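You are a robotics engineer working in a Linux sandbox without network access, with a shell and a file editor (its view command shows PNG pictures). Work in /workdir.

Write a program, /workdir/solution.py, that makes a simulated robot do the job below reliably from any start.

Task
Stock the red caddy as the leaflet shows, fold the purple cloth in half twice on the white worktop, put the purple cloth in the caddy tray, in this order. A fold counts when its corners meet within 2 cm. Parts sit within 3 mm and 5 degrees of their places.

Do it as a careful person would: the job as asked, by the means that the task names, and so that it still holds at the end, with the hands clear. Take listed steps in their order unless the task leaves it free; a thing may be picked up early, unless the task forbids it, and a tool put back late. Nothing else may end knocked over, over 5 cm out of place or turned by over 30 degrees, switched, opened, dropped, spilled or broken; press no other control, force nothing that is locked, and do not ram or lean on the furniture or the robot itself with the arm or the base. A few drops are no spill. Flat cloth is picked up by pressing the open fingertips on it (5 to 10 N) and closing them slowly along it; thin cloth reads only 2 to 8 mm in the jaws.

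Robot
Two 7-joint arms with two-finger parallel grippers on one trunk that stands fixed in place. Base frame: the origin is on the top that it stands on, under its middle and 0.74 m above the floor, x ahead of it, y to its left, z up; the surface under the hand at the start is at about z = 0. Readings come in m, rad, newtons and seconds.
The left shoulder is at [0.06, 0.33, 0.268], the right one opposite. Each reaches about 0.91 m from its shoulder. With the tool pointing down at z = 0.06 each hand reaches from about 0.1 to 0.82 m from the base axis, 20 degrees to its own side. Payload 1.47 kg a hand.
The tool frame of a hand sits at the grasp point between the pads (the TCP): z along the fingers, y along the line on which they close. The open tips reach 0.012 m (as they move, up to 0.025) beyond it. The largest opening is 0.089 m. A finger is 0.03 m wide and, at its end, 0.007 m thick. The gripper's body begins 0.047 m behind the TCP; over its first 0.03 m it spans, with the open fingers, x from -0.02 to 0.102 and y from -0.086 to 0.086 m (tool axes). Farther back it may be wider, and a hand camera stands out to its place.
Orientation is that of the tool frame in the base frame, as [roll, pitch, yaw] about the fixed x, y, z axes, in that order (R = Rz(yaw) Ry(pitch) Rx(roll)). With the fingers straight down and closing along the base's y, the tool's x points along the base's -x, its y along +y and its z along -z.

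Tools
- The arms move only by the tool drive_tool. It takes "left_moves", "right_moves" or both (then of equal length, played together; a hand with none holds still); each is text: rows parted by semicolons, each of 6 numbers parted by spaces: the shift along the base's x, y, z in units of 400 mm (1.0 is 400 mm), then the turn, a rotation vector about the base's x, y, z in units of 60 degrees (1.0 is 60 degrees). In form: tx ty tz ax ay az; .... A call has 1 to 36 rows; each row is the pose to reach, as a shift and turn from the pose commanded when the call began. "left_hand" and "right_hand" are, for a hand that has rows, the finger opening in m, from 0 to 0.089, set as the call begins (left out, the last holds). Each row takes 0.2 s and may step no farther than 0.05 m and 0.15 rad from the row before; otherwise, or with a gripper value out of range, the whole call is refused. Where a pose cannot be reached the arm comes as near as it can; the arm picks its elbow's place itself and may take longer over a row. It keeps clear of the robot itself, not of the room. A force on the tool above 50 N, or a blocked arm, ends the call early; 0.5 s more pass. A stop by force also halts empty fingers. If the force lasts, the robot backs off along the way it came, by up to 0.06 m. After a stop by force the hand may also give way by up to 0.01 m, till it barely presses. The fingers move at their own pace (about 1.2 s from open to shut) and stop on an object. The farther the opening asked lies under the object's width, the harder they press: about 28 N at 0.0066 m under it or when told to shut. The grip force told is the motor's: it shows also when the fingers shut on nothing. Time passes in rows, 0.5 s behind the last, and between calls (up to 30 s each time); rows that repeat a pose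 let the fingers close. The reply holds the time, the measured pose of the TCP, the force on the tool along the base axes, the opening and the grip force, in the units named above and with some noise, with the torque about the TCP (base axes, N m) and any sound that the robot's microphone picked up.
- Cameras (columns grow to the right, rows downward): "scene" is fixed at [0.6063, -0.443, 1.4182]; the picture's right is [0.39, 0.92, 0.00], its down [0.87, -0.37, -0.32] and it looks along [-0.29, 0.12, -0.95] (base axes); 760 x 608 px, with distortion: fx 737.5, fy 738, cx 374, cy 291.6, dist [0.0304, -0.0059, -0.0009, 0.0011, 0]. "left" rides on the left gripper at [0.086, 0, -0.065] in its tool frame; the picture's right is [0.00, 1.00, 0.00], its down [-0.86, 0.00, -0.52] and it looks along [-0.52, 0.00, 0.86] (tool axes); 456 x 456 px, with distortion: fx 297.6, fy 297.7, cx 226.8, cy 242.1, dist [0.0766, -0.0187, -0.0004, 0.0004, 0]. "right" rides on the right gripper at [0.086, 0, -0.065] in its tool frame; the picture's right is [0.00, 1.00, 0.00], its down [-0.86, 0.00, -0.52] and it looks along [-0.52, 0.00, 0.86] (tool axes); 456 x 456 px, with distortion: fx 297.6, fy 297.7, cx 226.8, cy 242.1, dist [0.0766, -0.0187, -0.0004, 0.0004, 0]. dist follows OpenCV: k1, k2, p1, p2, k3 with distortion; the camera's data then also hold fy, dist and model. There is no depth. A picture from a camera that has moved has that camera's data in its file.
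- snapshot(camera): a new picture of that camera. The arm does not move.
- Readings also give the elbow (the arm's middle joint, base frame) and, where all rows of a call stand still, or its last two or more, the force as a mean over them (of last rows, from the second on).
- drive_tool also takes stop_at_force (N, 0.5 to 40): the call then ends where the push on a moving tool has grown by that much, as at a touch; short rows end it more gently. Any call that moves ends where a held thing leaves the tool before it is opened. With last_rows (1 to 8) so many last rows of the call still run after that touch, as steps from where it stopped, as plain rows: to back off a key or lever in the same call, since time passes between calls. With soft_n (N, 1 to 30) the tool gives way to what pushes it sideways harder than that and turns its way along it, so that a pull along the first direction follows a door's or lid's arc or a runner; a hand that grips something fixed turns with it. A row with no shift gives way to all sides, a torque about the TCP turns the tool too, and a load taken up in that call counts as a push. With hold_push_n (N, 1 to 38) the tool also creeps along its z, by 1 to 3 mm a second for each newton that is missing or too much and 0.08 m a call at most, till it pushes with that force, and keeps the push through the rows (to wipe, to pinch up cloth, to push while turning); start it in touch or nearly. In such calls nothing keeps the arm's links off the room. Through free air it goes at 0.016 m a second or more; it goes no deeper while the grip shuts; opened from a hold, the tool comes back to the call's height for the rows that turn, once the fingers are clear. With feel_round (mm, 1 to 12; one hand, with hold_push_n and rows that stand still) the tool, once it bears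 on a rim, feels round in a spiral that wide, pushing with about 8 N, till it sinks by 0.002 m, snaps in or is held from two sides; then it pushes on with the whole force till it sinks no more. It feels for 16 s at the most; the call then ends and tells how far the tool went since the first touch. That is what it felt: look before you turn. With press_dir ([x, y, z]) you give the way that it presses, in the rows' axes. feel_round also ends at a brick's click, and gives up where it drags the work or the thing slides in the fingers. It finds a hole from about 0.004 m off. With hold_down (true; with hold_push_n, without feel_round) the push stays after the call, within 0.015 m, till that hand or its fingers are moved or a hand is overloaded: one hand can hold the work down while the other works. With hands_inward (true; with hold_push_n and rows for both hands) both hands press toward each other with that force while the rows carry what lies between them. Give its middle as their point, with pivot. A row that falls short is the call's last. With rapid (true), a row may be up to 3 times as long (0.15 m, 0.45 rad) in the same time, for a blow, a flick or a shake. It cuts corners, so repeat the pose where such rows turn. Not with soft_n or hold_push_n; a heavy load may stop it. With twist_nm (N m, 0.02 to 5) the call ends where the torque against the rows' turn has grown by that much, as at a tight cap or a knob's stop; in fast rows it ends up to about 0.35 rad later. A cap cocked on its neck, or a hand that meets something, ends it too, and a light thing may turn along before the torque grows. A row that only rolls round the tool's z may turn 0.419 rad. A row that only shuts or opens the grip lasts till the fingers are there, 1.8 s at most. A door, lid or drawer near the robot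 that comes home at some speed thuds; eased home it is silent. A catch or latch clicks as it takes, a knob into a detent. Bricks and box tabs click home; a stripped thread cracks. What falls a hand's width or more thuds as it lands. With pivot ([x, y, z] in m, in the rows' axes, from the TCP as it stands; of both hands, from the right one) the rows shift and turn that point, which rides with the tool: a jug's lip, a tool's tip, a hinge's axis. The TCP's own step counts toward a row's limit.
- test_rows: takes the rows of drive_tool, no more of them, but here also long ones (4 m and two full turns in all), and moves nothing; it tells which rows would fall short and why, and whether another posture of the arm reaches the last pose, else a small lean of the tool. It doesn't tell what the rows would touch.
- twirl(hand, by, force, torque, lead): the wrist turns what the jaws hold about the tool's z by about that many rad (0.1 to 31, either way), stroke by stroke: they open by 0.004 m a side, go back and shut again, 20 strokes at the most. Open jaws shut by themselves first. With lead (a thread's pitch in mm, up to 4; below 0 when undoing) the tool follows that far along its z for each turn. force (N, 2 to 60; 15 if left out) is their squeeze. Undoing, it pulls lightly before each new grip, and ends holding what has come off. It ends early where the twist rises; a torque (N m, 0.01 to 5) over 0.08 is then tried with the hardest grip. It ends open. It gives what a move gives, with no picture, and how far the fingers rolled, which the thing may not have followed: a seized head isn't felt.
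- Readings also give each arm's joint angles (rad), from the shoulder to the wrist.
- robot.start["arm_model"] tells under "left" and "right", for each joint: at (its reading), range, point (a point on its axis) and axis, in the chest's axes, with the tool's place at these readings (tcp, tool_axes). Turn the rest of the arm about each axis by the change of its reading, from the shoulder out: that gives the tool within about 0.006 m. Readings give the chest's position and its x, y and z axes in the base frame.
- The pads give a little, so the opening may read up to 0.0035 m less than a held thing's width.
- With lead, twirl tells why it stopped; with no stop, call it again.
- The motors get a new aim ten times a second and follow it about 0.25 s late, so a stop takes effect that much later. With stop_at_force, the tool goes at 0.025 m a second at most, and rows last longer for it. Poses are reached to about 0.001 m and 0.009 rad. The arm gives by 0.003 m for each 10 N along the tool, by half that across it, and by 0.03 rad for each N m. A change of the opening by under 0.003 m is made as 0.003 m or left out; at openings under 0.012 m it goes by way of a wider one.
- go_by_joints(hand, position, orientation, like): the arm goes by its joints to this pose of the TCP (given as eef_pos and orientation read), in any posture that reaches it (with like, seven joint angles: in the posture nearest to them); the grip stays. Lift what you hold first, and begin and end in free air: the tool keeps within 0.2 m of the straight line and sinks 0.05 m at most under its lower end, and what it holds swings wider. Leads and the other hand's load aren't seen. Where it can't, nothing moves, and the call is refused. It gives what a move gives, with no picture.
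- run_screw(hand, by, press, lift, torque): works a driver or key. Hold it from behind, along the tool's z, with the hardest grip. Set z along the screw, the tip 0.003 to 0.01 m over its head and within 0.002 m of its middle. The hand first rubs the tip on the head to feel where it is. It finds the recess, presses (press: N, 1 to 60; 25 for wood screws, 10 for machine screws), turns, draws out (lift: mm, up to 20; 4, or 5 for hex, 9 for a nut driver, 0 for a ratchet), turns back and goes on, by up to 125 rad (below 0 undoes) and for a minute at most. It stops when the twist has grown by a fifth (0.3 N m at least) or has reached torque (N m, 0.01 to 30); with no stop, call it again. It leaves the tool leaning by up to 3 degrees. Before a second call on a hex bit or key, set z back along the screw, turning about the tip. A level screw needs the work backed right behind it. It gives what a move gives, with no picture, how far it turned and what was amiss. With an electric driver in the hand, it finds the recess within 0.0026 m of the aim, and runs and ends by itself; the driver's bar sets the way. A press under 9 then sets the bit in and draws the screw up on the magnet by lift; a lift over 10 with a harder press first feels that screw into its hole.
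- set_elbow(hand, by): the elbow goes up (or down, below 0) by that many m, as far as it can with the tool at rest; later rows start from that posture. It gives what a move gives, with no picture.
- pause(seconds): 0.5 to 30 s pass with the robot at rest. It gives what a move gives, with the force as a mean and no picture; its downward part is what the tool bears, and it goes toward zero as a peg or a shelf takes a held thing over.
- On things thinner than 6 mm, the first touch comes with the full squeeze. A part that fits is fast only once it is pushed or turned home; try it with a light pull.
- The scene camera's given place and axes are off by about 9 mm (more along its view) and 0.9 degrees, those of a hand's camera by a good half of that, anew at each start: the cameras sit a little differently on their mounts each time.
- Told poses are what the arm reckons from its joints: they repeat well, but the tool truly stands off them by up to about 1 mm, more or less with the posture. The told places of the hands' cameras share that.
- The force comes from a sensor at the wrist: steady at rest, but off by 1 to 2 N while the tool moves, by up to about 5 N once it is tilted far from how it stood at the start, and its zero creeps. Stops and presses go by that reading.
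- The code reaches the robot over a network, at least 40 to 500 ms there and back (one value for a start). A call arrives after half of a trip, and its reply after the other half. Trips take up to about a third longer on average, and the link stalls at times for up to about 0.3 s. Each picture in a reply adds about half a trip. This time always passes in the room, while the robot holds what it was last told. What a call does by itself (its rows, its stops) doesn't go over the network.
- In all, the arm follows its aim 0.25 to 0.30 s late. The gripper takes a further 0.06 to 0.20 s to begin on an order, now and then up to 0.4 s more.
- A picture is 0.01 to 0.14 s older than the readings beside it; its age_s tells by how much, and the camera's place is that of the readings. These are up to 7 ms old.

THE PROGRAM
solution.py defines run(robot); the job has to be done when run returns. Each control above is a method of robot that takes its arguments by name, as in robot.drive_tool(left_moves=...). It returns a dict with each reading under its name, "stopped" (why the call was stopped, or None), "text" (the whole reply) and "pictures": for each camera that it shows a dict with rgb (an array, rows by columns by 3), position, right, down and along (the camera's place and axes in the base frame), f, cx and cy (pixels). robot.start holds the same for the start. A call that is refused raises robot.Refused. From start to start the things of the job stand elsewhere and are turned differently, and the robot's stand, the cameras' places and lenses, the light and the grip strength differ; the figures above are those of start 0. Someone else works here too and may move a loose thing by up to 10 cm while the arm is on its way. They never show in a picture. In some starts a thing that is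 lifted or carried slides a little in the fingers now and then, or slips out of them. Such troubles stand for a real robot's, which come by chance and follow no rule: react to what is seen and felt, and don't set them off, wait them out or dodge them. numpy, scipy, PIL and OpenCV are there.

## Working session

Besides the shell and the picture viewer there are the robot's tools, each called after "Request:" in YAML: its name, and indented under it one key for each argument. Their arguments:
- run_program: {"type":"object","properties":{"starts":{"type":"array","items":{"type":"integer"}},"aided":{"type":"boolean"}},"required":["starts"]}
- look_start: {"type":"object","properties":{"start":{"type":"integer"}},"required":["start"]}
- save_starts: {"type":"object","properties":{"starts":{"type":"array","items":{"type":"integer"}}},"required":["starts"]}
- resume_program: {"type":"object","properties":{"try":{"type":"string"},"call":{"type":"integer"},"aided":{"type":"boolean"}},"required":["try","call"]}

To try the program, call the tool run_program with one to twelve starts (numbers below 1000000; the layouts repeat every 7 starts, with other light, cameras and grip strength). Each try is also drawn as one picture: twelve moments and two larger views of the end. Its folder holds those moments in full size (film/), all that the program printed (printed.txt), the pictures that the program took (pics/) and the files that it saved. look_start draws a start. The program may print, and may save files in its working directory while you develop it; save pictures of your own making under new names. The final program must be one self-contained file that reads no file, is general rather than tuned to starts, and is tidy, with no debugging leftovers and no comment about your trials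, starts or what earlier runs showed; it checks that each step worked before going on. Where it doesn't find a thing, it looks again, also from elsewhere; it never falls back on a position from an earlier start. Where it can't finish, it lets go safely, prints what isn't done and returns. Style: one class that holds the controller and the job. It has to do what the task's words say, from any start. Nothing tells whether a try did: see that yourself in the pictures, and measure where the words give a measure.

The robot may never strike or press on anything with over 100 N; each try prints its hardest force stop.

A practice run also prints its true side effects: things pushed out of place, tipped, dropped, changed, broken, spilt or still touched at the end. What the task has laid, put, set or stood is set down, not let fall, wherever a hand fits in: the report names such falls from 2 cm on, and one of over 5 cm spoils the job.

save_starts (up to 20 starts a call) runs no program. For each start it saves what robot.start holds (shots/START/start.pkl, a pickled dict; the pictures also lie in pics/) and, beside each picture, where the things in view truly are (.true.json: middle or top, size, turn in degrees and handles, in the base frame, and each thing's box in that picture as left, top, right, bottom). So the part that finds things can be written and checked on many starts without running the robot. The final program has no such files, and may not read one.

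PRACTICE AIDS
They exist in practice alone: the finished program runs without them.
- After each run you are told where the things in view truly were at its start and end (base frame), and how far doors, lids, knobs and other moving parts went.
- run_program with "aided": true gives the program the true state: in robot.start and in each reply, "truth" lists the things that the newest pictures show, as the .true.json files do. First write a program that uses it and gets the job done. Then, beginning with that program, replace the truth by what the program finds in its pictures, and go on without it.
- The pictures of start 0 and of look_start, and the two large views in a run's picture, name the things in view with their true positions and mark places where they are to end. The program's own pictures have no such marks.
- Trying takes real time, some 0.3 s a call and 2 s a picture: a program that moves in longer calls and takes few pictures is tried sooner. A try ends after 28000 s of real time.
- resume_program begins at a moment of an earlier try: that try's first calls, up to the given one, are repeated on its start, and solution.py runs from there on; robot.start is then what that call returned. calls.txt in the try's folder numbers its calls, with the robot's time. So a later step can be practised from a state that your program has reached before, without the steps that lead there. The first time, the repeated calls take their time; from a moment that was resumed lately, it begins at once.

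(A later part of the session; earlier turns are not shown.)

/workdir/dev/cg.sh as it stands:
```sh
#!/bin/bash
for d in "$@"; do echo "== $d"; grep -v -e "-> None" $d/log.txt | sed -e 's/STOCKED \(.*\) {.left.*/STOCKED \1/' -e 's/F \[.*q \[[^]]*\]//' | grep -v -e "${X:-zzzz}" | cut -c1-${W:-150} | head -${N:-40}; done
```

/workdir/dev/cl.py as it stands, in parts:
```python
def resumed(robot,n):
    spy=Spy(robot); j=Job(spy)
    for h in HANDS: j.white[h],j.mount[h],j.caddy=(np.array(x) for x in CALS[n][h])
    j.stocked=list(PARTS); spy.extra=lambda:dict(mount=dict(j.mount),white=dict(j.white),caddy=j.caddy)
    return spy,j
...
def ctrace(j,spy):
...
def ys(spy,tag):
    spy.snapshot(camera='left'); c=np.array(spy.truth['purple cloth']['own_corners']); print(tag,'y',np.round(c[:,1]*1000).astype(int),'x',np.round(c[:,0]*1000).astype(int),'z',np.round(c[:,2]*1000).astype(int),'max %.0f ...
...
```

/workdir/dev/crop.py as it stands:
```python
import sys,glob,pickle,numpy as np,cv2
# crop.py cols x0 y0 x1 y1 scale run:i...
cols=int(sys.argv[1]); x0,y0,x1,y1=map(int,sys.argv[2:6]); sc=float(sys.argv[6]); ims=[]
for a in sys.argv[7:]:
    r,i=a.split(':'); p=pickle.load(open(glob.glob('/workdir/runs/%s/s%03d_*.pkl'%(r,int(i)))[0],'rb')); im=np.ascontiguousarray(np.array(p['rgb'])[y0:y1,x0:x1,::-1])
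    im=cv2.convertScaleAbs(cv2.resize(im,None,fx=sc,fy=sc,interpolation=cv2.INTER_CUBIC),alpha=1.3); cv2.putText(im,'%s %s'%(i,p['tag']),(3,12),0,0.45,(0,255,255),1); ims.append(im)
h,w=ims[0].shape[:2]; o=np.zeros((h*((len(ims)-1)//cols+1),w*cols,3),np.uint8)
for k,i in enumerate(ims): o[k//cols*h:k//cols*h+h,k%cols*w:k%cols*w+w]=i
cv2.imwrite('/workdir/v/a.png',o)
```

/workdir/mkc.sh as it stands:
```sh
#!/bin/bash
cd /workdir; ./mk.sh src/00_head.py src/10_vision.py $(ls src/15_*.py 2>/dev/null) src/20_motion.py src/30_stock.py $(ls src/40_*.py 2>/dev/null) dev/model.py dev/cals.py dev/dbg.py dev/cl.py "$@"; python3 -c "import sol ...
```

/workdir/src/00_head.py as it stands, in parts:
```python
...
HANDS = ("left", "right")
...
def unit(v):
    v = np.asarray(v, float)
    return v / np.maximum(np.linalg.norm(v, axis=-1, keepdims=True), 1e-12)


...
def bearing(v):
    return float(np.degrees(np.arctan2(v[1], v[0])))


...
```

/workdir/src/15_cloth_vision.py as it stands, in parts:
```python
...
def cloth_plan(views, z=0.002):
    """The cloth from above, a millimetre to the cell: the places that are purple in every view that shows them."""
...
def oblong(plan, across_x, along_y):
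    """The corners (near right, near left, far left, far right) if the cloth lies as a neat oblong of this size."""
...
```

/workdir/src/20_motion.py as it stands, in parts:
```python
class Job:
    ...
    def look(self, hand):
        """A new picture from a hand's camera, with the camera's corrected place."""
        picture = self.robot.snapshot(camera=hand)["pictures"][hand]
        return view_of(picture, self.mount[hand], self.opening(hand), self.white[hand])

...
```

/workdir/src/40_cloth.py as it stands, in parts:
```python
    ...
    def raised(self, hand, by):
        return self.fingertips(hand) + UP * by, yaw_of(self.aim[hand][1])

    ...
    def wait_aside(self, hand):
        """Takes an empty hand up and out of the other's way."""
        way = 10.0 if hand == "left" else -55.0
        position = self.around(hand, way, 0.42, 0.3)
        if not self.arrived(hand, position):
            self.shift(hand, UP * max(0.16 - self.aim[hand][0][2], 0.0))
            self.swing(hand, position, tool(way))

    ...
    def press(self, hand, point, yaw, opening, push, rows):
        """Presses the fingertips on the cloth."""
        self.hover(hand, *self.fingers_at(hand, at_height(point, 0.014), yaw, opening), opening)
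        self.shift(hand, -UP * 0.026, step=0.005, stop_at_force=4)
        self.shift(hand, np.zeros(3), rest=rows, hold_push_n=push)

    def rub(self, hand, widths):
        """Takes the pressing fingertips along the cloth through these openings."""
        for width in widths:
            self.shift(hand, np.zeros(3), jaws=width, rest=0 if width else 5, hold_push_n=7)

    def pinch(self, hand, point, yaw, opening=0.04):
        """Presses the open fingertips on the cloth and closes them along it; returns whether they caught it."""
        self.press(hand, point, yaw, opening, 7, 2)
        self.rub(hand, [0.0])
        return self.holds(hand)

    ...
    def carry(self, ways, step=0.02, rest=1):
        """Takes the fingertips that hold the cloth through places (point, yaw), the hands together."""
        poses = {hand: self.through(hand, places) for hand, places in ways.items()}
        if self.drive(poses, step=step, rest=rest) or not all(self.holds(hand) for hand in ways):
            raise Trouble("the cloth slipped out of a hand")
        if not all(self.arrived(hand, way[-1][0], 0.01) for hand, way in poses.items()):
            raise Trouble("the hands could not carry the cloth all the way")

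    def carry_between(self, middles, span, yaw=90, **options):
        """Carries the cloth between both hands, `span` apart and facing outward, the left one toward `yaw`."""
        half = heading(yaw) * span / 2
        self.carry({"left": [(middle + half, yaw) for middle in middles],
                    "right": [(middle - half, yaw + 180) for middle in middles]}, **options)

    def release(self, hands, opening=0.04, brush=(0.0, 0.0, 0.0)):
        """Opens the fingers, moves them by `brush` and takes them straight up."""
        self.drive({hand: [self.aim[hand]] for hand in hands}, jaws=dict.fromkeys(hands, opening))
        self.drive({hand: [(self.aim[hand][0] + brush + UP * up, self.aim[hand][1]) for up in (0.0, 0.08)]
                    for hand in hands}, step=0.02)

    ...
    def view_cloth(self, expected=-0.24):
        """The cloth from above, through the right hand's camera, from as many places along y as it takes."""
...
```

Request:
run_program:
  starts: [53,54,55,56,57,58]
  aided: true

```text
start 53: the program ran to its end; ended at 978 s after 479 calls; force stops 0; side effects: wiping cloth is still touched; picture: runs/052_start53/film.png
truly, at the start (base frame, m): cleaner can middle [0.342, -0.459, 0.067], turned 99.0 degrees; dye can middle [0.081, -0.7, 0.067], turned 114.0 degrees; developer can middle [0.011, -0.541, 0.067], turned 148.0 degrees; pocket lamp middle [0.145, -0.571, 0.052], turned 84.0 degrees; marking crayon middle [0.195, -0.607, 0.043], turned 69.0 degrees; purple cloth middle [0.227, -0.266, 0.019], its own corners [[0.198, -0.319, 0.001], [0.143, -0.22, 0.001], [0.334, -0.242, 0.001], [0.223, -0.389, 0.002]], 28% lying open; white worktop top [0.044, -0.24, 0.0], turned 90.0 degrees; caddy tray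 top [0.254, 0.095, 0.004], turned 90.0 degrees; clipboard middle [-0.148, -0.73, 0.009], turned 94.0 degrees; red caddy middle [0.217, 0.095, 0.021], turned 90.0 degrees
truly, at the end (base frame, m): cleaner can middle [0.107, -0.002, 0.071], turned 137.0 degrees; dye can middle [0.107, 0.057, 0.071], turned -76.0 degrees; developer can middle [0.108, 0.157, 0.071], turned 16.0 degrees; pocket lamp middle [0.108, 0.108, 0.056], turned -126.0 degrees; marking crayon middle [0.108, 0.205, 0.047], turned 45.0 degrees; purple cloth middle [0.298, -0.195, 0.279], its own corners [[0.314, -0.288, 0.269], [0.279, -0.072, 0.276], [0.279, -0.138, 0.111], [0.281, -0.28, 0.285]], 15% lying open; white worktop top [0.044, -0.24, 0.0], turned 90.0 degrees; caddy tray top [0.255, 0.095, 0.004], turned 90.0 degrees; red caddy middle [0.217, 0.095, 0.021], turned 90.0 degrees

start 54: the program ran to its end; ended at 1042 s after 516 calls; force stops 0; side effects: wiping cloth is still touched; picture: runs/052_start54/film.png
truly, at the start (base frame, m): cleaner can middle [0.207, -0.451, 0.067], turned 92.0 degrees; dye can middle [0.094, -0.624, 0.067], turned 150.0 degrees; developer can middle [0.216, -0.559, 0.067], turned 142.0 degrees; pocket lamp middle [0.242, -0.643, 0.052], turned 64.0 degrees; marking crayon middle [0.339, -0.518, 0.043], turned 58.0 degrees; purple cloth middle [0.227, -0.266, 0.019], its own corners [[0.198, -0.319, 0.001], [0.143, -0.22, 0.001], [0.334, -0.243, 0.001], [0.223, -0.389, 0.002]], 28% lying open; white worktop top [0.044, -0.24, 0.0], turned 90.0 degrees; caddy tray top [0.255, 0.095, 0.004], turned 90.0 degrees; red caddy middle [0.217, 0.095, 0.021], turned 90.0 degrees; clipboard middle [-0.148, -0.73, 0.009], turned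 94.0 degrees
truly, at the end (base frame, m): cleaner can middle [0.108, -0.003, 0.071], turned 144.0 degrees; dye can middle [0.108, 0.057, 0.071], turned -50.0 degrees; developer can middle [0.108, 0.156, 0.071], turned -78.0 degrees; pocket lamp middle [0.107, 0.108, 0.056], turned -152.0 degrees; marking crayon middle [0.107, 0.205, 0.047], turned -141.0 degrees; purple cloth middle [0.311, -0.494, 0.012], its own corners [[0.319, -0.526, 0.006], [0.311, -0.407, 0.009], [0.275, -0.443, 0.001], [0.341, -0.382, 0.001]], 23% lying open; white worktop top [0.044, -0.24, 0.0], turned 90.0 degrees; caddy tray top [0.255, 0.095, 0.004], turned 90.0 degrees

start 55: the program ran to its end; ended at 996 s after 486 calls; force stops 0; side effects: wiping cloth is still touched; picture: runs/052_start55/film.png
truly, at the start (base frame, m): cleaner can middle [0.228, -0.463, 0.067], turned 131.0 degrees; dye can middle [0.075, -0.676, 0.067], turned 136.0 degrees; developer can middle [0.033, -0.518, 0.067], turned 167.0 degrees; pocket lamp middle [0.115, -0.518, 0.052], turned 96.0 degrees; marking crayon middle [0.355, -0.521, 0.043], turned 116.0 degrees; purple cloth middle [0.227, -0.266, 0.019], its own corners [[0.198, -0.319, 0.001], [0.143, -0.22, 0.001], [0.334, -0.243, 0.001], [0.223, -0.389, 0.002]], 28% lying open; clipboard middle [-0.148, -0.73, 0.009], turned 94.0 degrees; red caddy middle [0.217, 0.095, 0.021], turned 90.0 degrees
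truly, at the end (base frame, m): cleaner can middle [0.108, -0.002, 0.071], turned -179.0 degrees; dye can middle [0.108, 0.057, 0.071], turned -53.0 degrees; developer can middle [0.108, 0.157, 0.071], turned -29.0 degrees; pocket lamp middle [0.107, 0.108, 0.056], turned -106.0 degrees; purple cloth middle [0.287, -0.2, 0.231], its own corners [[0.322, -0.339, 0.105], [0.28, -0.127, 0.096], [0.303, -0.117, 0.322], [0.298, -0.325, 0.348]], 12% lying open; white worktop top [0.044, -0.24, 0.0], turned 90.0 degrees; red caddy middle [0.217, 0.095, 0.021], turned 90.0 degrees

start 56: the program ran to its end; ended at 991 s after 482 calls; force stops 0; side effects: wiping cloth is still touched; picture: runs/052_start56/film.png
truly, at the start (base frame, m): cleaner can middle [0.195, -0.527, 0.067], turned 83.0 degrees; dye can middle [0.066, -0.681, 0.067], turned 103.0 degrees; developer can middle [0.158, -0.412, 0.067], turned 142.0 degrees; pocket lamp middle [0.325, -0.622, 0.052], turned 75.0 degrees; marking crayon middle [0.267, -0.491, 0.043], turned 96.0 degrees; purple cloth middle [0.227, -0.266, 0.019], its own corners [[0.198, -0.319, 0.001], [0.143, -0.22, 0.001], [0.334, -0.242, 0.001], [0.223, -0.389, 0.002]], 28% lying open; white worktop top [0.044, -0.24, 0.0], turned 90.0 degrees; caddy tray top [0.254, 0.095, 0.004], turned 90.0 degrees; red caddy middle [0.217, 0.095, 0.021], turned 90.0 degrees; clipboard middle [-0.148, -0.73, 0.009], turned 94.0 degrees
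truly, at the end (base frame, m): cleaner can middle [0.108, -0.003, 0.071], turned 156.0 degrees; dye can middle [0.109, 0.059, 0.071], turned -84.0 degrees; developer can middle [0.108, 0.157, 0.071], turned -116.0 degrees; pocket lamp middle [0.107, 0.108, 0.056], turned -153.0 degrees; marking crayon middle [0.108, 0.204, 0.047], turned 55.0 degrees; purple cloth middle [0.314, -0.282, 0.016], its own corners [[0.282, -0.467, 0.011], [0.29, -0.262, 0.001], [0.369, -0.115, 0.066], [0.222, -0.251, 0.002]], 33% lying open; white worktop top [0.044, -0.24, 0.0], turned 90.0 degrees; caddy tray top [0.255, 0.095, 0.004], turned 90.0 degrees; red caddy middle [0.217, 0.095, 0.021], turned 90.0 degrees

start 57: the program ran to its end; ended at 1095 s after 574 calls; force stops 0; side effects: wiping cloth is still touched; picture: runs/052_start57/film.png
truly, at the start (base frame, m): cleaner can middle [0.162, -0.429, 0.067], turned 122.0 degrees; dye can middle [0.072, -0.643, 0.067], turned 143.0 degrees; developer can middle [-0.009, -0.491, 0.067], turned 146.0 degrees; pocket lamp middle [0.207, -0.605, 0.052], turned 119.0 degrees; marking crayon middle [0.259, -0.405, 0.043], turned 79.0 degrees; purple cloth middle [0.227, -0.266, 0.019], its own corners [[0.198, -0.319, 0.001], [0.143, -0.22, 0.001], [0.334, -0.242, 0.001], [0.223, -0.389, 0.002]], 28% lying open; white worktop top [0.044, -0.24, 0.0], turned 90.0 degrees; caddy tray top [0.254, 0.095, 0.004], turned 90.0 degrees; clipboard middle [-0.148, -0.73, 0.009], turned 94.0 degrees; red caddy middle [0.217, 0.095, 0.021], turned 90.0 degrees
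truly, at the end (base frame, m): cleaner can middle [0.107, -0.003, 0.071], turned 178.0 degrees; dye can middle [0.108, 0.057, 0.071], turned -46.0 degrees; developer can middle [0.109, 0.156, 0.071], turned 50.0 degrees; pocket lamp middle [0.108, 0.109, 0.056], turned -96.0 degrees; marking crayon middle [0.108, 0.204, 0.047], turned 24.0 degrees; purple cloth middle [0.342, -0.231, 0.021], its own corners [[0.403, -0.238, 0.001], [0.307, -0.152, 0.001], [0.302, -0.294, 0.009], [0.365, -0.274, 0.01]], 19% lying open; white worktop top [0.044, -0.24, 0.0], turned 90.0 degrees; caddy tray top [0.255, 0.095, 0.004], turned 90.0 degrees; red caddy middle [0.217, 0.095, 0.021], turned 90.0 degrees

start 58: the program ran to its end; ended at 1026 s after 540 calls; force stops 0; side effects: wiping cloth is still touched; picture: runs/052_start58/film.png
truly, at the start (base frame, m): cleaner can middle [0.177, -0.435, 0.067], turned 121.0 degrees; dye can middle [0.082, -0.662, 0.067], turned 121.0 degrees; developer can middle [0.086, -0.477, 0.067], turned 155.0 degrees; pocket lamp middle [0.163, -0.543, 0.052], turned 89.0 degrees; marking crayon middle [0.228, -0.609, 0.043], turned 125.0 degrees; purple cloth middle [0.227, -0.266, 0.019], its own corners [[0.198, -0.319, 0.001], [0.143, -0.22, 0.001], [0.334, -0.242, 0.001], [0.223, -0.389, 0.002]], 28% lying open; white worktop top [0.044, -0.24, 0.0], turned 90.0 degrees; caddy tray top [0.254, 0.095, 0.004], turned 90.0 degrees; clipboard middle [-0.148, -0.73, 0.009], turned 94.0 degrees; red caddy middle [0.217, 0.095, 0.021], turned 90.0 degrees
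truly, at the end (base frame, m): cleaner can middle [0.108, -0.002, 0.071], turned 68.0 degrees; dye can middle [0.107, 0.058, 0.071], turned -69.0 degrees; developer can middle [0.108, 0.156, 0.071], turned -56.0 degrees; pocket lamp middle [0.108, 0.108, 0.056], turned -123.0 degrees; marking crayon middle [0.108, 0.204, 0.047], turned 107.0 degrees; purple cloth middle [0.313, -0.377, 0.011], its own corners [[0.305, -0.591, 0.028], [0.309, -0.396, 0.001], [0.264, -0.168, 0.001], [0.338, -0.379, 0.001]], 37% lying open; caddy tray top [0.254, 0.095, 0.004], turned 90.0 degrees
```

```bash
cd /workdir; N=24 X="tip \|view \[\[198,-319" dev/cg.sh runs/052_*
```

```text
== runs/052_start53
Trying again: the developer can is not where it was
STOCKED 288.7 real 280
     pinch left [ 344 -238   -1] yaw -10 w 0.0016
[327 s42] view [[194,-317,1],[143,-235,1],[335,-122,49],[334,-393,2]] sides [108 244 320 233] stray 27 gaps [ 97 159 275]
     pinch right [ 326 -374    1] yaw -63 w 0.0024
[353 s43] stretch  -> 0.2710
[368 s45] lay_out  -> True
[376 s46] view [[186,-399,1],[179,-89,1],[409,-76,-72],[419,-379,-84]] sides [314 239 305 231] stray 6 gaps [242 249 399]
     pinch left [332 -94   1] yaw 92 w 0.0027
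     pinch right [ 345 -374    1] yaw -88 w 0.0032
[486 s47] view [[387,-395,2],[384,-81,6],[385,-70,5],[398,-383,2]] sides [307 159 324 160] stray 11 gaps [ 11  16 325]
     pinch left [247 -95   2] yaw -39 w 0.0041
[521 s49] view [[367,-387,1],[403,-78,5],[404,-67,4],[381,-377,2]] sides [ 95 402 378 229] stray 20 gaps [ 11  17 322]
     pinch right [ 361 -368    2] yaw -72 w 0.0041
[552 s50] stretch  -> 0.2704
[559 s52] lay_out  -> False
[577 s53] view [[165,-365,23],[156,-135,1],[186,-84,1],[180,-362,10]] sides [302  68 260  66] stray 35 gaps [ 20  59 283]
[610 s54] view [[335,-186,1],[265,-228,5],[272,-215,23],[345,-200,1]] sides [130 129 195 168] stray 20 gaps [17 23 85]
     pinch left [ 286 -142    0] yaw -65 w 0.0035
[642 s56] view [[399,-64,1],[343,-141,27],[355,-142,47],[383,-149,1]] sides [217  94 101 156] stray 25 gaps [ 23  48 101]
[673 s57] view [[319,-278,1],[407,-242,1],[377,-220,1],[325,-270,14]] sides [137 134 178  89] stray 22 gaps [16 37 95]
     pinch left [ 388 -210    4] yaw 87 w 0.0049
[701 s59] view [[280,-102,1],[339,-142,16],[353,-110,1],[274,-99,12]] sides [ 83  95 115  96] stray 10 gaps [13 38 81]
[733 s60] view [[285,-235,2],[309,-294,1],[323,-298,1],[265,-235,18]] sides [108 160 125 155] stray 21 gaps [15 26 87]
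== runs/052_start54
  [231.4]  drive_tool right [0.2081 0.1878 0.1448] w 0.0   stopped in row 17 (right hand): the held thing left the tool; the commanded pose is now the
Trying again: stopped in row 17 (right hand): the held thing left the tool; the commanded pose is now the measured one
  [320.2]  drive_tool right [0.1087 0.2076 0.1413] w 0.0356  SHORT 
      ['right hand out of reach, approached as far as the arm can: row 3 (row 3: the arm would meet the other arm; short by 0.014 m and 0.0 rad)']
  [321.6]  drive_tool right [0.1758 0.168  0.1412] w 0.0356  SHORT 
      ['right hand out of reach, approached as far as the arm can: row 3 (row 3: joint 3, 7 at its end (1 is at the shoulder); short by 0.022 m and 0.
STOCKED 331.6 real 323
     pinch left [ 344 -237    0] yaw -11 w 0.002
[371 s44] view [[195,-316,1],[143,-234,1],[335,-122,49],[335,-391,2]] sides [111 248 320 225] stray 25 gaps [ 97 159 273]
     pinch right [ 326 -373    1] yaw -63 w 0.0025
[400 s45] stretch  -> 0.2701
[416 s47] lay_out  -> True
[424 s48] view [[186,-398,1],[178,-89,1],[409,-78,-72],[418,-381,-83]] sides [313 238 308 230] stray 6 gaps [243 247 397]
     pinch left [334 -93   1] yaw 92 w 0.0028
     pinch right [ 345 -375    1] yaw -88 w 0.0104
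[534 s49] view [[390,-393,1],[385,-78,5],[385,-70,4],[403,-382,2]] sides [310 159 322 161] stray 10 gaps [  8  17 323]
  [546.9] view drive_tool left [ 0.2652 -0.3608  0.0946] w 0.04  SHORT 
      ['left hand out of reach, approached as far as the arm can: row 2 (row 2: the arm is stretched; short by 0.013 m and 0.07 rad)']
Trying again: the left hand can't get down to the cloth
  [551.2] put_down drive_tool left [ 0.2648 -0.3581  0.1242] w 0.04  SHORT 
      ['left hand out of reach, approached as far as the arm can: row 3 (row 3: the arm is stretched; short by 0.011 m and 0.0 rad)']
  [552.2] put_down drive_tool left [ 0.2642 -0.3575  0.1355] w 0.04  SHORT 
      ['left hand out of reach, approached as far as the arm can: row 1 (row 1: the arm is stretched; short by 0.024 m and 0.0 rad)']
[565 s51] view [[390,-393,1],[385,-78,5],[385,-70,4],[403,-382,2]] sides [310 159 322 160] stray 11 gaps [  8  17 323]
== runs/052_start55
STOCKED 254.2 real 246
     pinch left [ 343 -238    0] yaw -15 w 0.0015
[290 s31] view [[197,-318,1],[145,-233,1],[336,-122,49],[325,-399,2]] sides [ 79 244 338 246] stray 32 gaps [100 151 281]
     pinch right [ 317 -379    1] yaw -70 w 0.0025
[321 s32] stretch  -> 0.2890
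[336 s34] lay_out  -> True
[345 s35] view [[188,-416,1],[178,-104,1],[416,-87,-74],[417,-397,-86]] sides [312 239 310 227] stray 4 gaps [246 250 407]
     pinch left [ 332 -108    2] yaw 92 w 0.0032
     pinch right [ 346 -391    1] yaw -87 w 0.0036
[457 s36] view [[386,-391,2],[381,-78,4],[388,-68,4],[388,-386,2]] sides [311 157 319 162] stray 8 gaps [  5  12 323]
     pinch left [ 381 -235    3] yaw -0 w 0.0104
     pinch left [ 381 -235    3] yaw 0 w 0.0104
     pinch left [ 381 -235    3] yaw -0 w 0.0104
     pinch right [ 248 -232    2] yaw -180 w 0.004
[581 s37] view [[320,-281,1],[307,-225,2],[376,-218,14],[378,-245,11]] sides [151 150 211 197] stray 37 gaps [27 57 85]
     pinch left [ 372 -108    2] yaw 45 w 0.0029
[611 s39] view [[328,-279,1],[310,-224,1],[384,-234,8],[383,-212,3]] sides [164 184 133 148] stray 20 gaps [23 58 87]
[643 s40] view [[258,-199,1],[283,-102,10],[357,-315,3],[280,-279,7]] sides [122 192 274 141] stray 18 gaps [ 83  85 226]
     pinch left [ 229 -187    4] yaw -36 w 0.0032
[676 s42] view [[357,-98,16],[356,-58,12],[398,-276,5],[334,-207,9]] sides [190  42 174 174] stray 17 gaps [ 40  94 222]
[709 s43] view [[279,-271,7],[319,-212,10],[339,-280,1],[237,-360,11]] sides [ 65 209 148 131] stray 25 gaps [ 61  71 169]
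     pinch left [ 316 -213    3] yaw -28 w 0.008
[739 s45] view [[292,-195,6],[352,-117,58],[356,-186,1],[261,-273,6]] sides [100 248 139 110] stray 22 gaps [ 65  84 188]
     pinch right [ 282 -280    2] yaw -25 w 0.0029
== runs/052_start56
STOCKED 261.6 real 248
     pinch left [ 344 -238    0] yaw -12 w 0.0016
[297 s32] view [[194,-316,1],[143,-234,1],[335,-122,49],[334,-391,2]] sides [112 245 315 228] stray 25 gaps [ 97 159 273]
     pinch right [ 325 -374    2] yaw -62 w 0.0029
[329 s33] stretch  -> 0.2768
[344 s35] lay_out  -> True
[353 s36] view [[203,-419,1],[180,-112,1],[421,-79,-73],[421,-385,-99]] sides [312 239 310 215] stray 5 gaps [242 254 411]
     pinch left [ 339 -107    1] yaw 94 w 0.0029
     pinch right [ 362 -388    2] yaw -85 w 0.0032
[463 s37] view [[390,-393,2],[385,-82,7],[385,-74,7],[390,-385,3]] sides [311 153 318 157] stray 7 gaps [  8   8 319]
     pinch left [ 381 -241    3] yaw -1 w 0.0085
     pinch left [ 381 -241    3] yaw -1 w 0.0092
     pinch left [ 381 -241    3] yaw -1 w 0.0104
     pinch right [ 253 -235    2] yaw 179 w 0.0036
[589 s38] view [[320,-276,3],[324,-235,9],[363,-221,14],[376,-237,4]] sides [158 152 210 174] stray 37 gaps [23 42 71]
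     pinch left [ 313 -257    2] yaw -67 w 0.0032
[621 s40] view [[344,-120,62],[320,-239,2],[366,-224,17],[355,-74,38]] sides [174 184  52 153] stray 22 gaps [ 51  53 172]
[654 s41] view [[301,-332,18],[321,-185,7],[328,-66,1],[309,-240,1]] sides [160 110 301 129] stray 19 gaps [ 57  94 268]
     pinch left [272 -92   3] yaw -62 w 0.0059
[690 s43] view [[273,-297,18],[382,-171,7],[391,-43,1],[340,-213,1]] sides [865 555  55 276] stray 38 gaps [ 60 109 281]
     pinch right [ 275 -308    0] yaw -115 w 0.0016
[731 s44] stretch  -> 0.2620
[739 s46] lay_out  -> False
[758 s47] view [[207,-339,31],[262,-118,1],[188,-86,1],[207,-135,3]] sides [ 95 407 138 246] stray 21 gaps [ 53  58 255]
== runs/052_start57
  REFUSED go_by_joints it found no way there; nothing moved
  [147.9]  drive_tool right [0.2204 0.0408 0.1682] w 0.0176   stopped in row 16 (right hand): the held thing left the tool; the commanded pose is now 
Trying again: stopped in row 16 (right hand): the held thing left the tool; the commanded pose is now the measured one
  [201.6]  drive_tool right [0.2195 0.0125 0.1721] w 0.0236   stopped in row 5 (right hand): the held thing left the tool; the commanded pose is now t
Trying again: stopped in row 5 (right hand): the held thing left the tool; the commanded pose is now the measured one
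STOCKED 349.6 real 337
     pinch left [ 344 -239   -1] yaw -15 w 0.0016
[384 s53] view [[193,-317,1],[144,-233,1],[335,-122,49],[329,-398,2]] sides [ 72 250 341 251] stray 30 gaps [ 97 158 280]
     pinch right [ 322 -379    1] yaw -66 w 0.0028
[417 s54] stretch  -> 0.2890
[432 s56] lay_out  -> True
[440 s57] view [[192,-411,1],[189,-105,1],[421,-87,-80],[412,-397,-90]] sides [310 232 312 223] stray 6 gaps [238 246 405]
     pinch left [ 343 -108    1] yaw 91 w 0.0028
     pinch right [ 349 -391    1] yaw -89 w 0.0032
[548 s58] view [[391,-388,1],[380,-74,6],[384,-73,12],[391,-385,3]] sides [311 156 313 157] stray 6 gaps [  4   7 315]
     pinch left [ 380 -236    2] yaw 1 w 0.0104
     pinch left [ 380 -236    2] yaw 1 w 0.0104
     pinch left [ 380 -236    2] yaw 1 w 0.0104
     pinch right [ 251 -236    1] yaw -179 w 0.0048
[661 s59] view [[329,-278,1],[342,-223,1],[380,-232,8],[376,-239,1]] sides [151 158 206 180] stray 35 gaps [11 38 69]
     pinch left [ 322 -261    2] yaw -65 w 0.0036
[690 s61] view [[364,-115,46],[339,-218,1],[381,-227,6],[363,-80,28]] sides [191 202  54 150] stray 23 gaps [ 39  43 150]
[722 s62] view [[330,-315,1],[337,-169,16],[303,-82,9],[283,-262,1]] sides [295 116 222  82] stray 35 gaps [ 71  94 235]
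     pinch left [288 -98   4] yaw 40 w 0.0036
== runs/052_start58
  [67.9]  drive_tool right [ 0.1734 -0.0016  0.1765] w 0.0346   stopped in row 36 (right hand): the held thing left the tool; the commanded pose is no
Trying again: stopped in row 36 (right hand): the held thing left the tool; the commanded pose is now the measured one
STOCKED 292.4 real 303
     pinch left [ 345 -238   -1] yaw -13 w 0.0014
[328 s42] view [[195,-316,1],[144,-235,1],[335,-123,49],[335,-391,2]] sides [108 229 311 236] stray 28 gaps [ 96 159 272]
     pinch right [ 325 -372    1] yaw -60 w 0.0029
[360 s43] stretch  -> 0.2802
[374 s45] lay_out  -> True
[382 s46] view [[190,-412,1],[178,-103,1],[414,-86,-70],[412,-386,-89]] sides [312 241 309 226] stray 6 gaps [241 247 402]
     pinch left [ 332 -103    1] yaw 93 w 0.0036
     pinch right [ 346 -385    1] yaw -87 w 0.0032
[492 s47] view [[388,-396,1],[386,-83,7],[384,-76,9],[391,-386,3]] sides [314 151 318 157] stray 8 gaps [  8  11 320]
     pinch left [ 378 -239    2] yaw -0 w 0.0108
     pinch left [ 378 -239    2] yaw -0 w 0.0104
     pinch left [ 377 -239    2] yaw -1 w 0.0104
     pinch right [ 249 -236    2] yaw 179 w 0.004
[608 s48] view [[335,-275,2],[316,-214,1],[375,-208,17],[386,-228,2]] sides [156 156 213 187] stray 40 gaps [27 61 79]
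     pinch left [ 326 -258    3] yaw -59 w 0.0029
[634 s50] view [[370,-116,51],[305,-220,3],[365,-236,14],[382,-102,30]] sides [199 172  76 181] stray 21 gaps [ 28  63 143]
     pinch right [ 247 -231    2] yaw -101 w 0.0036
[688 s51] stretch  -> 0.2756
[696 s53] lay_out  -> False
[713 s54] view [[193,-80,31],[190,-365,6],[204,-367,1],[177,-74,9]] sides [236 112 276 162] stray 21 gaps [ 15  28 294]
[746 s55] view [[329,-325,9],[316,-168,24],[256,-119,1],[210,-193,4]] sides [195 132 146 106] stray 35 gaps [ 81  87 219]
```

```bash
cd /workdir; for s in 48 50 51 52; do grep -A1 -m1 "fold_first" runs/043_start$s/log.txt | tail -1 | cut -c1-110; done; cat > dev/c14.py <<'E'
BIAS=0.0103
def run(robot):
    spy,j=resumed(robot,52); spy.limit=600
    ctrace(j,spy)
    plan=cloth_plan([j.look('right')]); c=oblong(plan,(0.148,0.168),(0.3,0.325))
    bias = BIAS * unit(c[0] - c[1]); left,right=c[2:].mean(0)+bias,c[:2].mean(0)+bias
    way = unit(left - right)
    j.wait_aside('right')
    j.press('left',left-0.015*way,bearing(way),0.042,7,2); j.rub('left',[0.036,0.03,0.024,0.018,0.012,0]); ys(spy,'L pinched')
    j.pinch('right',right+0.013*way,bearing(-way))
    j.carry({h:[j.raised(h,0.175)] for h in HANDS},0.018,rest=2); ys(spy,'up')
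    span=j.span()
    go=lambda pts,**k:(j.carry_between([(0.312,y,z) for y,z in pts],span,0,**k),ys(spy,str(pts[-1])))
    go([(-0.28,0.175)],step=0.02,rest=4)
    go([(-0.245,0.135),(-0.19,0.08)],step=0.012)
    go([(-0.14,0.03)],step=0.012)
    go([(-0.12,0.006)],step=0.012)
    go([(-0.095,0.006)],step=0.012)
    j.release(HANDS, 0.03); ys(spy,'released')
    j.wait_aside('left'); j.view_cloth()
E
./mkc.sh dev/c14.py
```

```text
[469 s36] view [[392, -393, 2], [395, -80, 4], [398, -78, 6], [394, -390, 2]] open 0.51 top 0.01
[415 s36] view [[391, -395, 1], [398, -84, 5], [401, -77, 6], [391, -389, 3]] open 0.51 top 0.011
[397 s37] view [[389, -396, 1], [391, -81, 5], [393, -77, 7], [394, -391, 2]] open 0.5 top 0.011
[407 s36] view [[393, -392, 1], [398, -81, 4], [399, -79, 6], [395, -389, 2]] open 0.5 top 0.01
```

Request:
resume_program:
  try: "043_start52"
  call: 203
  aided: true

```text
start 52: the program ran to its end; ended at 477 s after 41 calls; force stops 0; side effects: none; picture: runs/053_start52/film.png
truly, at the start (base frame, m): cleaner can middle [0.204, -0.557, 0.067], turned 148.0 degrees; dye can middle [0.107, -0.674, 0.067], turned 88.0 degrees; developer can middle [0.173, -0.39, 0.067], turned 120.0 degrees; pocket lamp middle [0.205, -0.682, 0.052], turned 96.0 degrees; marking crayon middle [0.367, -0.449, 0.043], turned 64.0 degrees; purple cloth middle [0.227, -0.266, 0.019], its own corners [[0.198, -0.319, 0.001], [0.143, -0.22, 0.001], [0.334, -0.243, 0.001], [0.223, -0.389, 0.002]], 28% lying open; white worktop top [0.044, -0.24, 0.0], turned 90.0 degrees; caddy tray top [0.255, 0.095, 0.004], turned 90.0 degrees; red caddy middle [0.217, 0.095, 0.021], turned 90.0 degrees; clipboard middle [-0.148, -0.73, 0.009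], turned 94.0 degrees
truly, at the end (base frame, m): cleaner can middle [0.107, -0.003, 0.071], turned -137.0 degrees; dye can middle [0.108, 0.057, 0.071], turned -106.0 degrees; developer can middle [0.107, 0.157, 0.071], turned -151.0 degrees; pocket lamp middle [0.108, 0.108, 0.056], turned -113.0 degrees; marking crayon middle [0.107, 0.204, 0.047], turned 5.0 degrees; purple cloth middle [0.283, -0.16, 0.009], its own corners [[0.269, -0.272, 0.001], [0.252, -0.202, 0.001], [0.369, -0.224, 0.003], [0.388, -0.222, 0.001]], 31% lying open; white worktop top [0.044, -0.24, 0.0], turned 90.0 degrees; caddy tray top [0.255, 0.095, 0.004], turned 90.0 degrees; red caddy middle [0.217, 0.095, 0.021], turned 90.0 degrees
```

```bash
cd /workdir; cat runs/053_*/log.txt | cut -c1-150; python3 dev/crop.py 4 78 100 378 400 1.1 053_start52:{1,2,3,4,5,6,7,8}
```

```text
     pinch left [ 383 -247    3] yaw -2 w 0.0029
L pinched y [-381  -96  -95 -374] x [407 412 415 409] z [1 4 6 2] max 286
     pinch right [ 255 -240    2] yaw 179 w 0.0072
up y [-284 -205 -250 -253] x [304 292 384 398] z [ 1  7 28 49] max 124
(-0.28, 0.175) y [-283 -230 -278 -290] x [308 270 374 390] z [ 1  7 25 46] max 140
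(-0.19, 0.08) y [-291 -223 -216 -251] x [316 267 378 389] z [ 1  1 10  1] max 125
(-0.14, 0.03) y [-289 -222 -217 -248] x [305 267 379 390] z [1 1 5 1] max 126
(-0.12, 0.006) y [-285 -218 -217 -242] x [292 264 379 386] z [1 1 3 1] max 124
(-0.095, 0.006) y [-272 -203 -222 -222] x [270 253 371 386] z [1 1 3 1] max 134
released y [-272 -202 -224 -222] x [269 252 369 388] z [1 1 3 1] max 137
[477 s9] view [[269,-272,1],[252,-202,1],[369,-224,3],[388,-222,1]] sides [227 150 135 260] stray 34 gaps [ 19  72 137]
```

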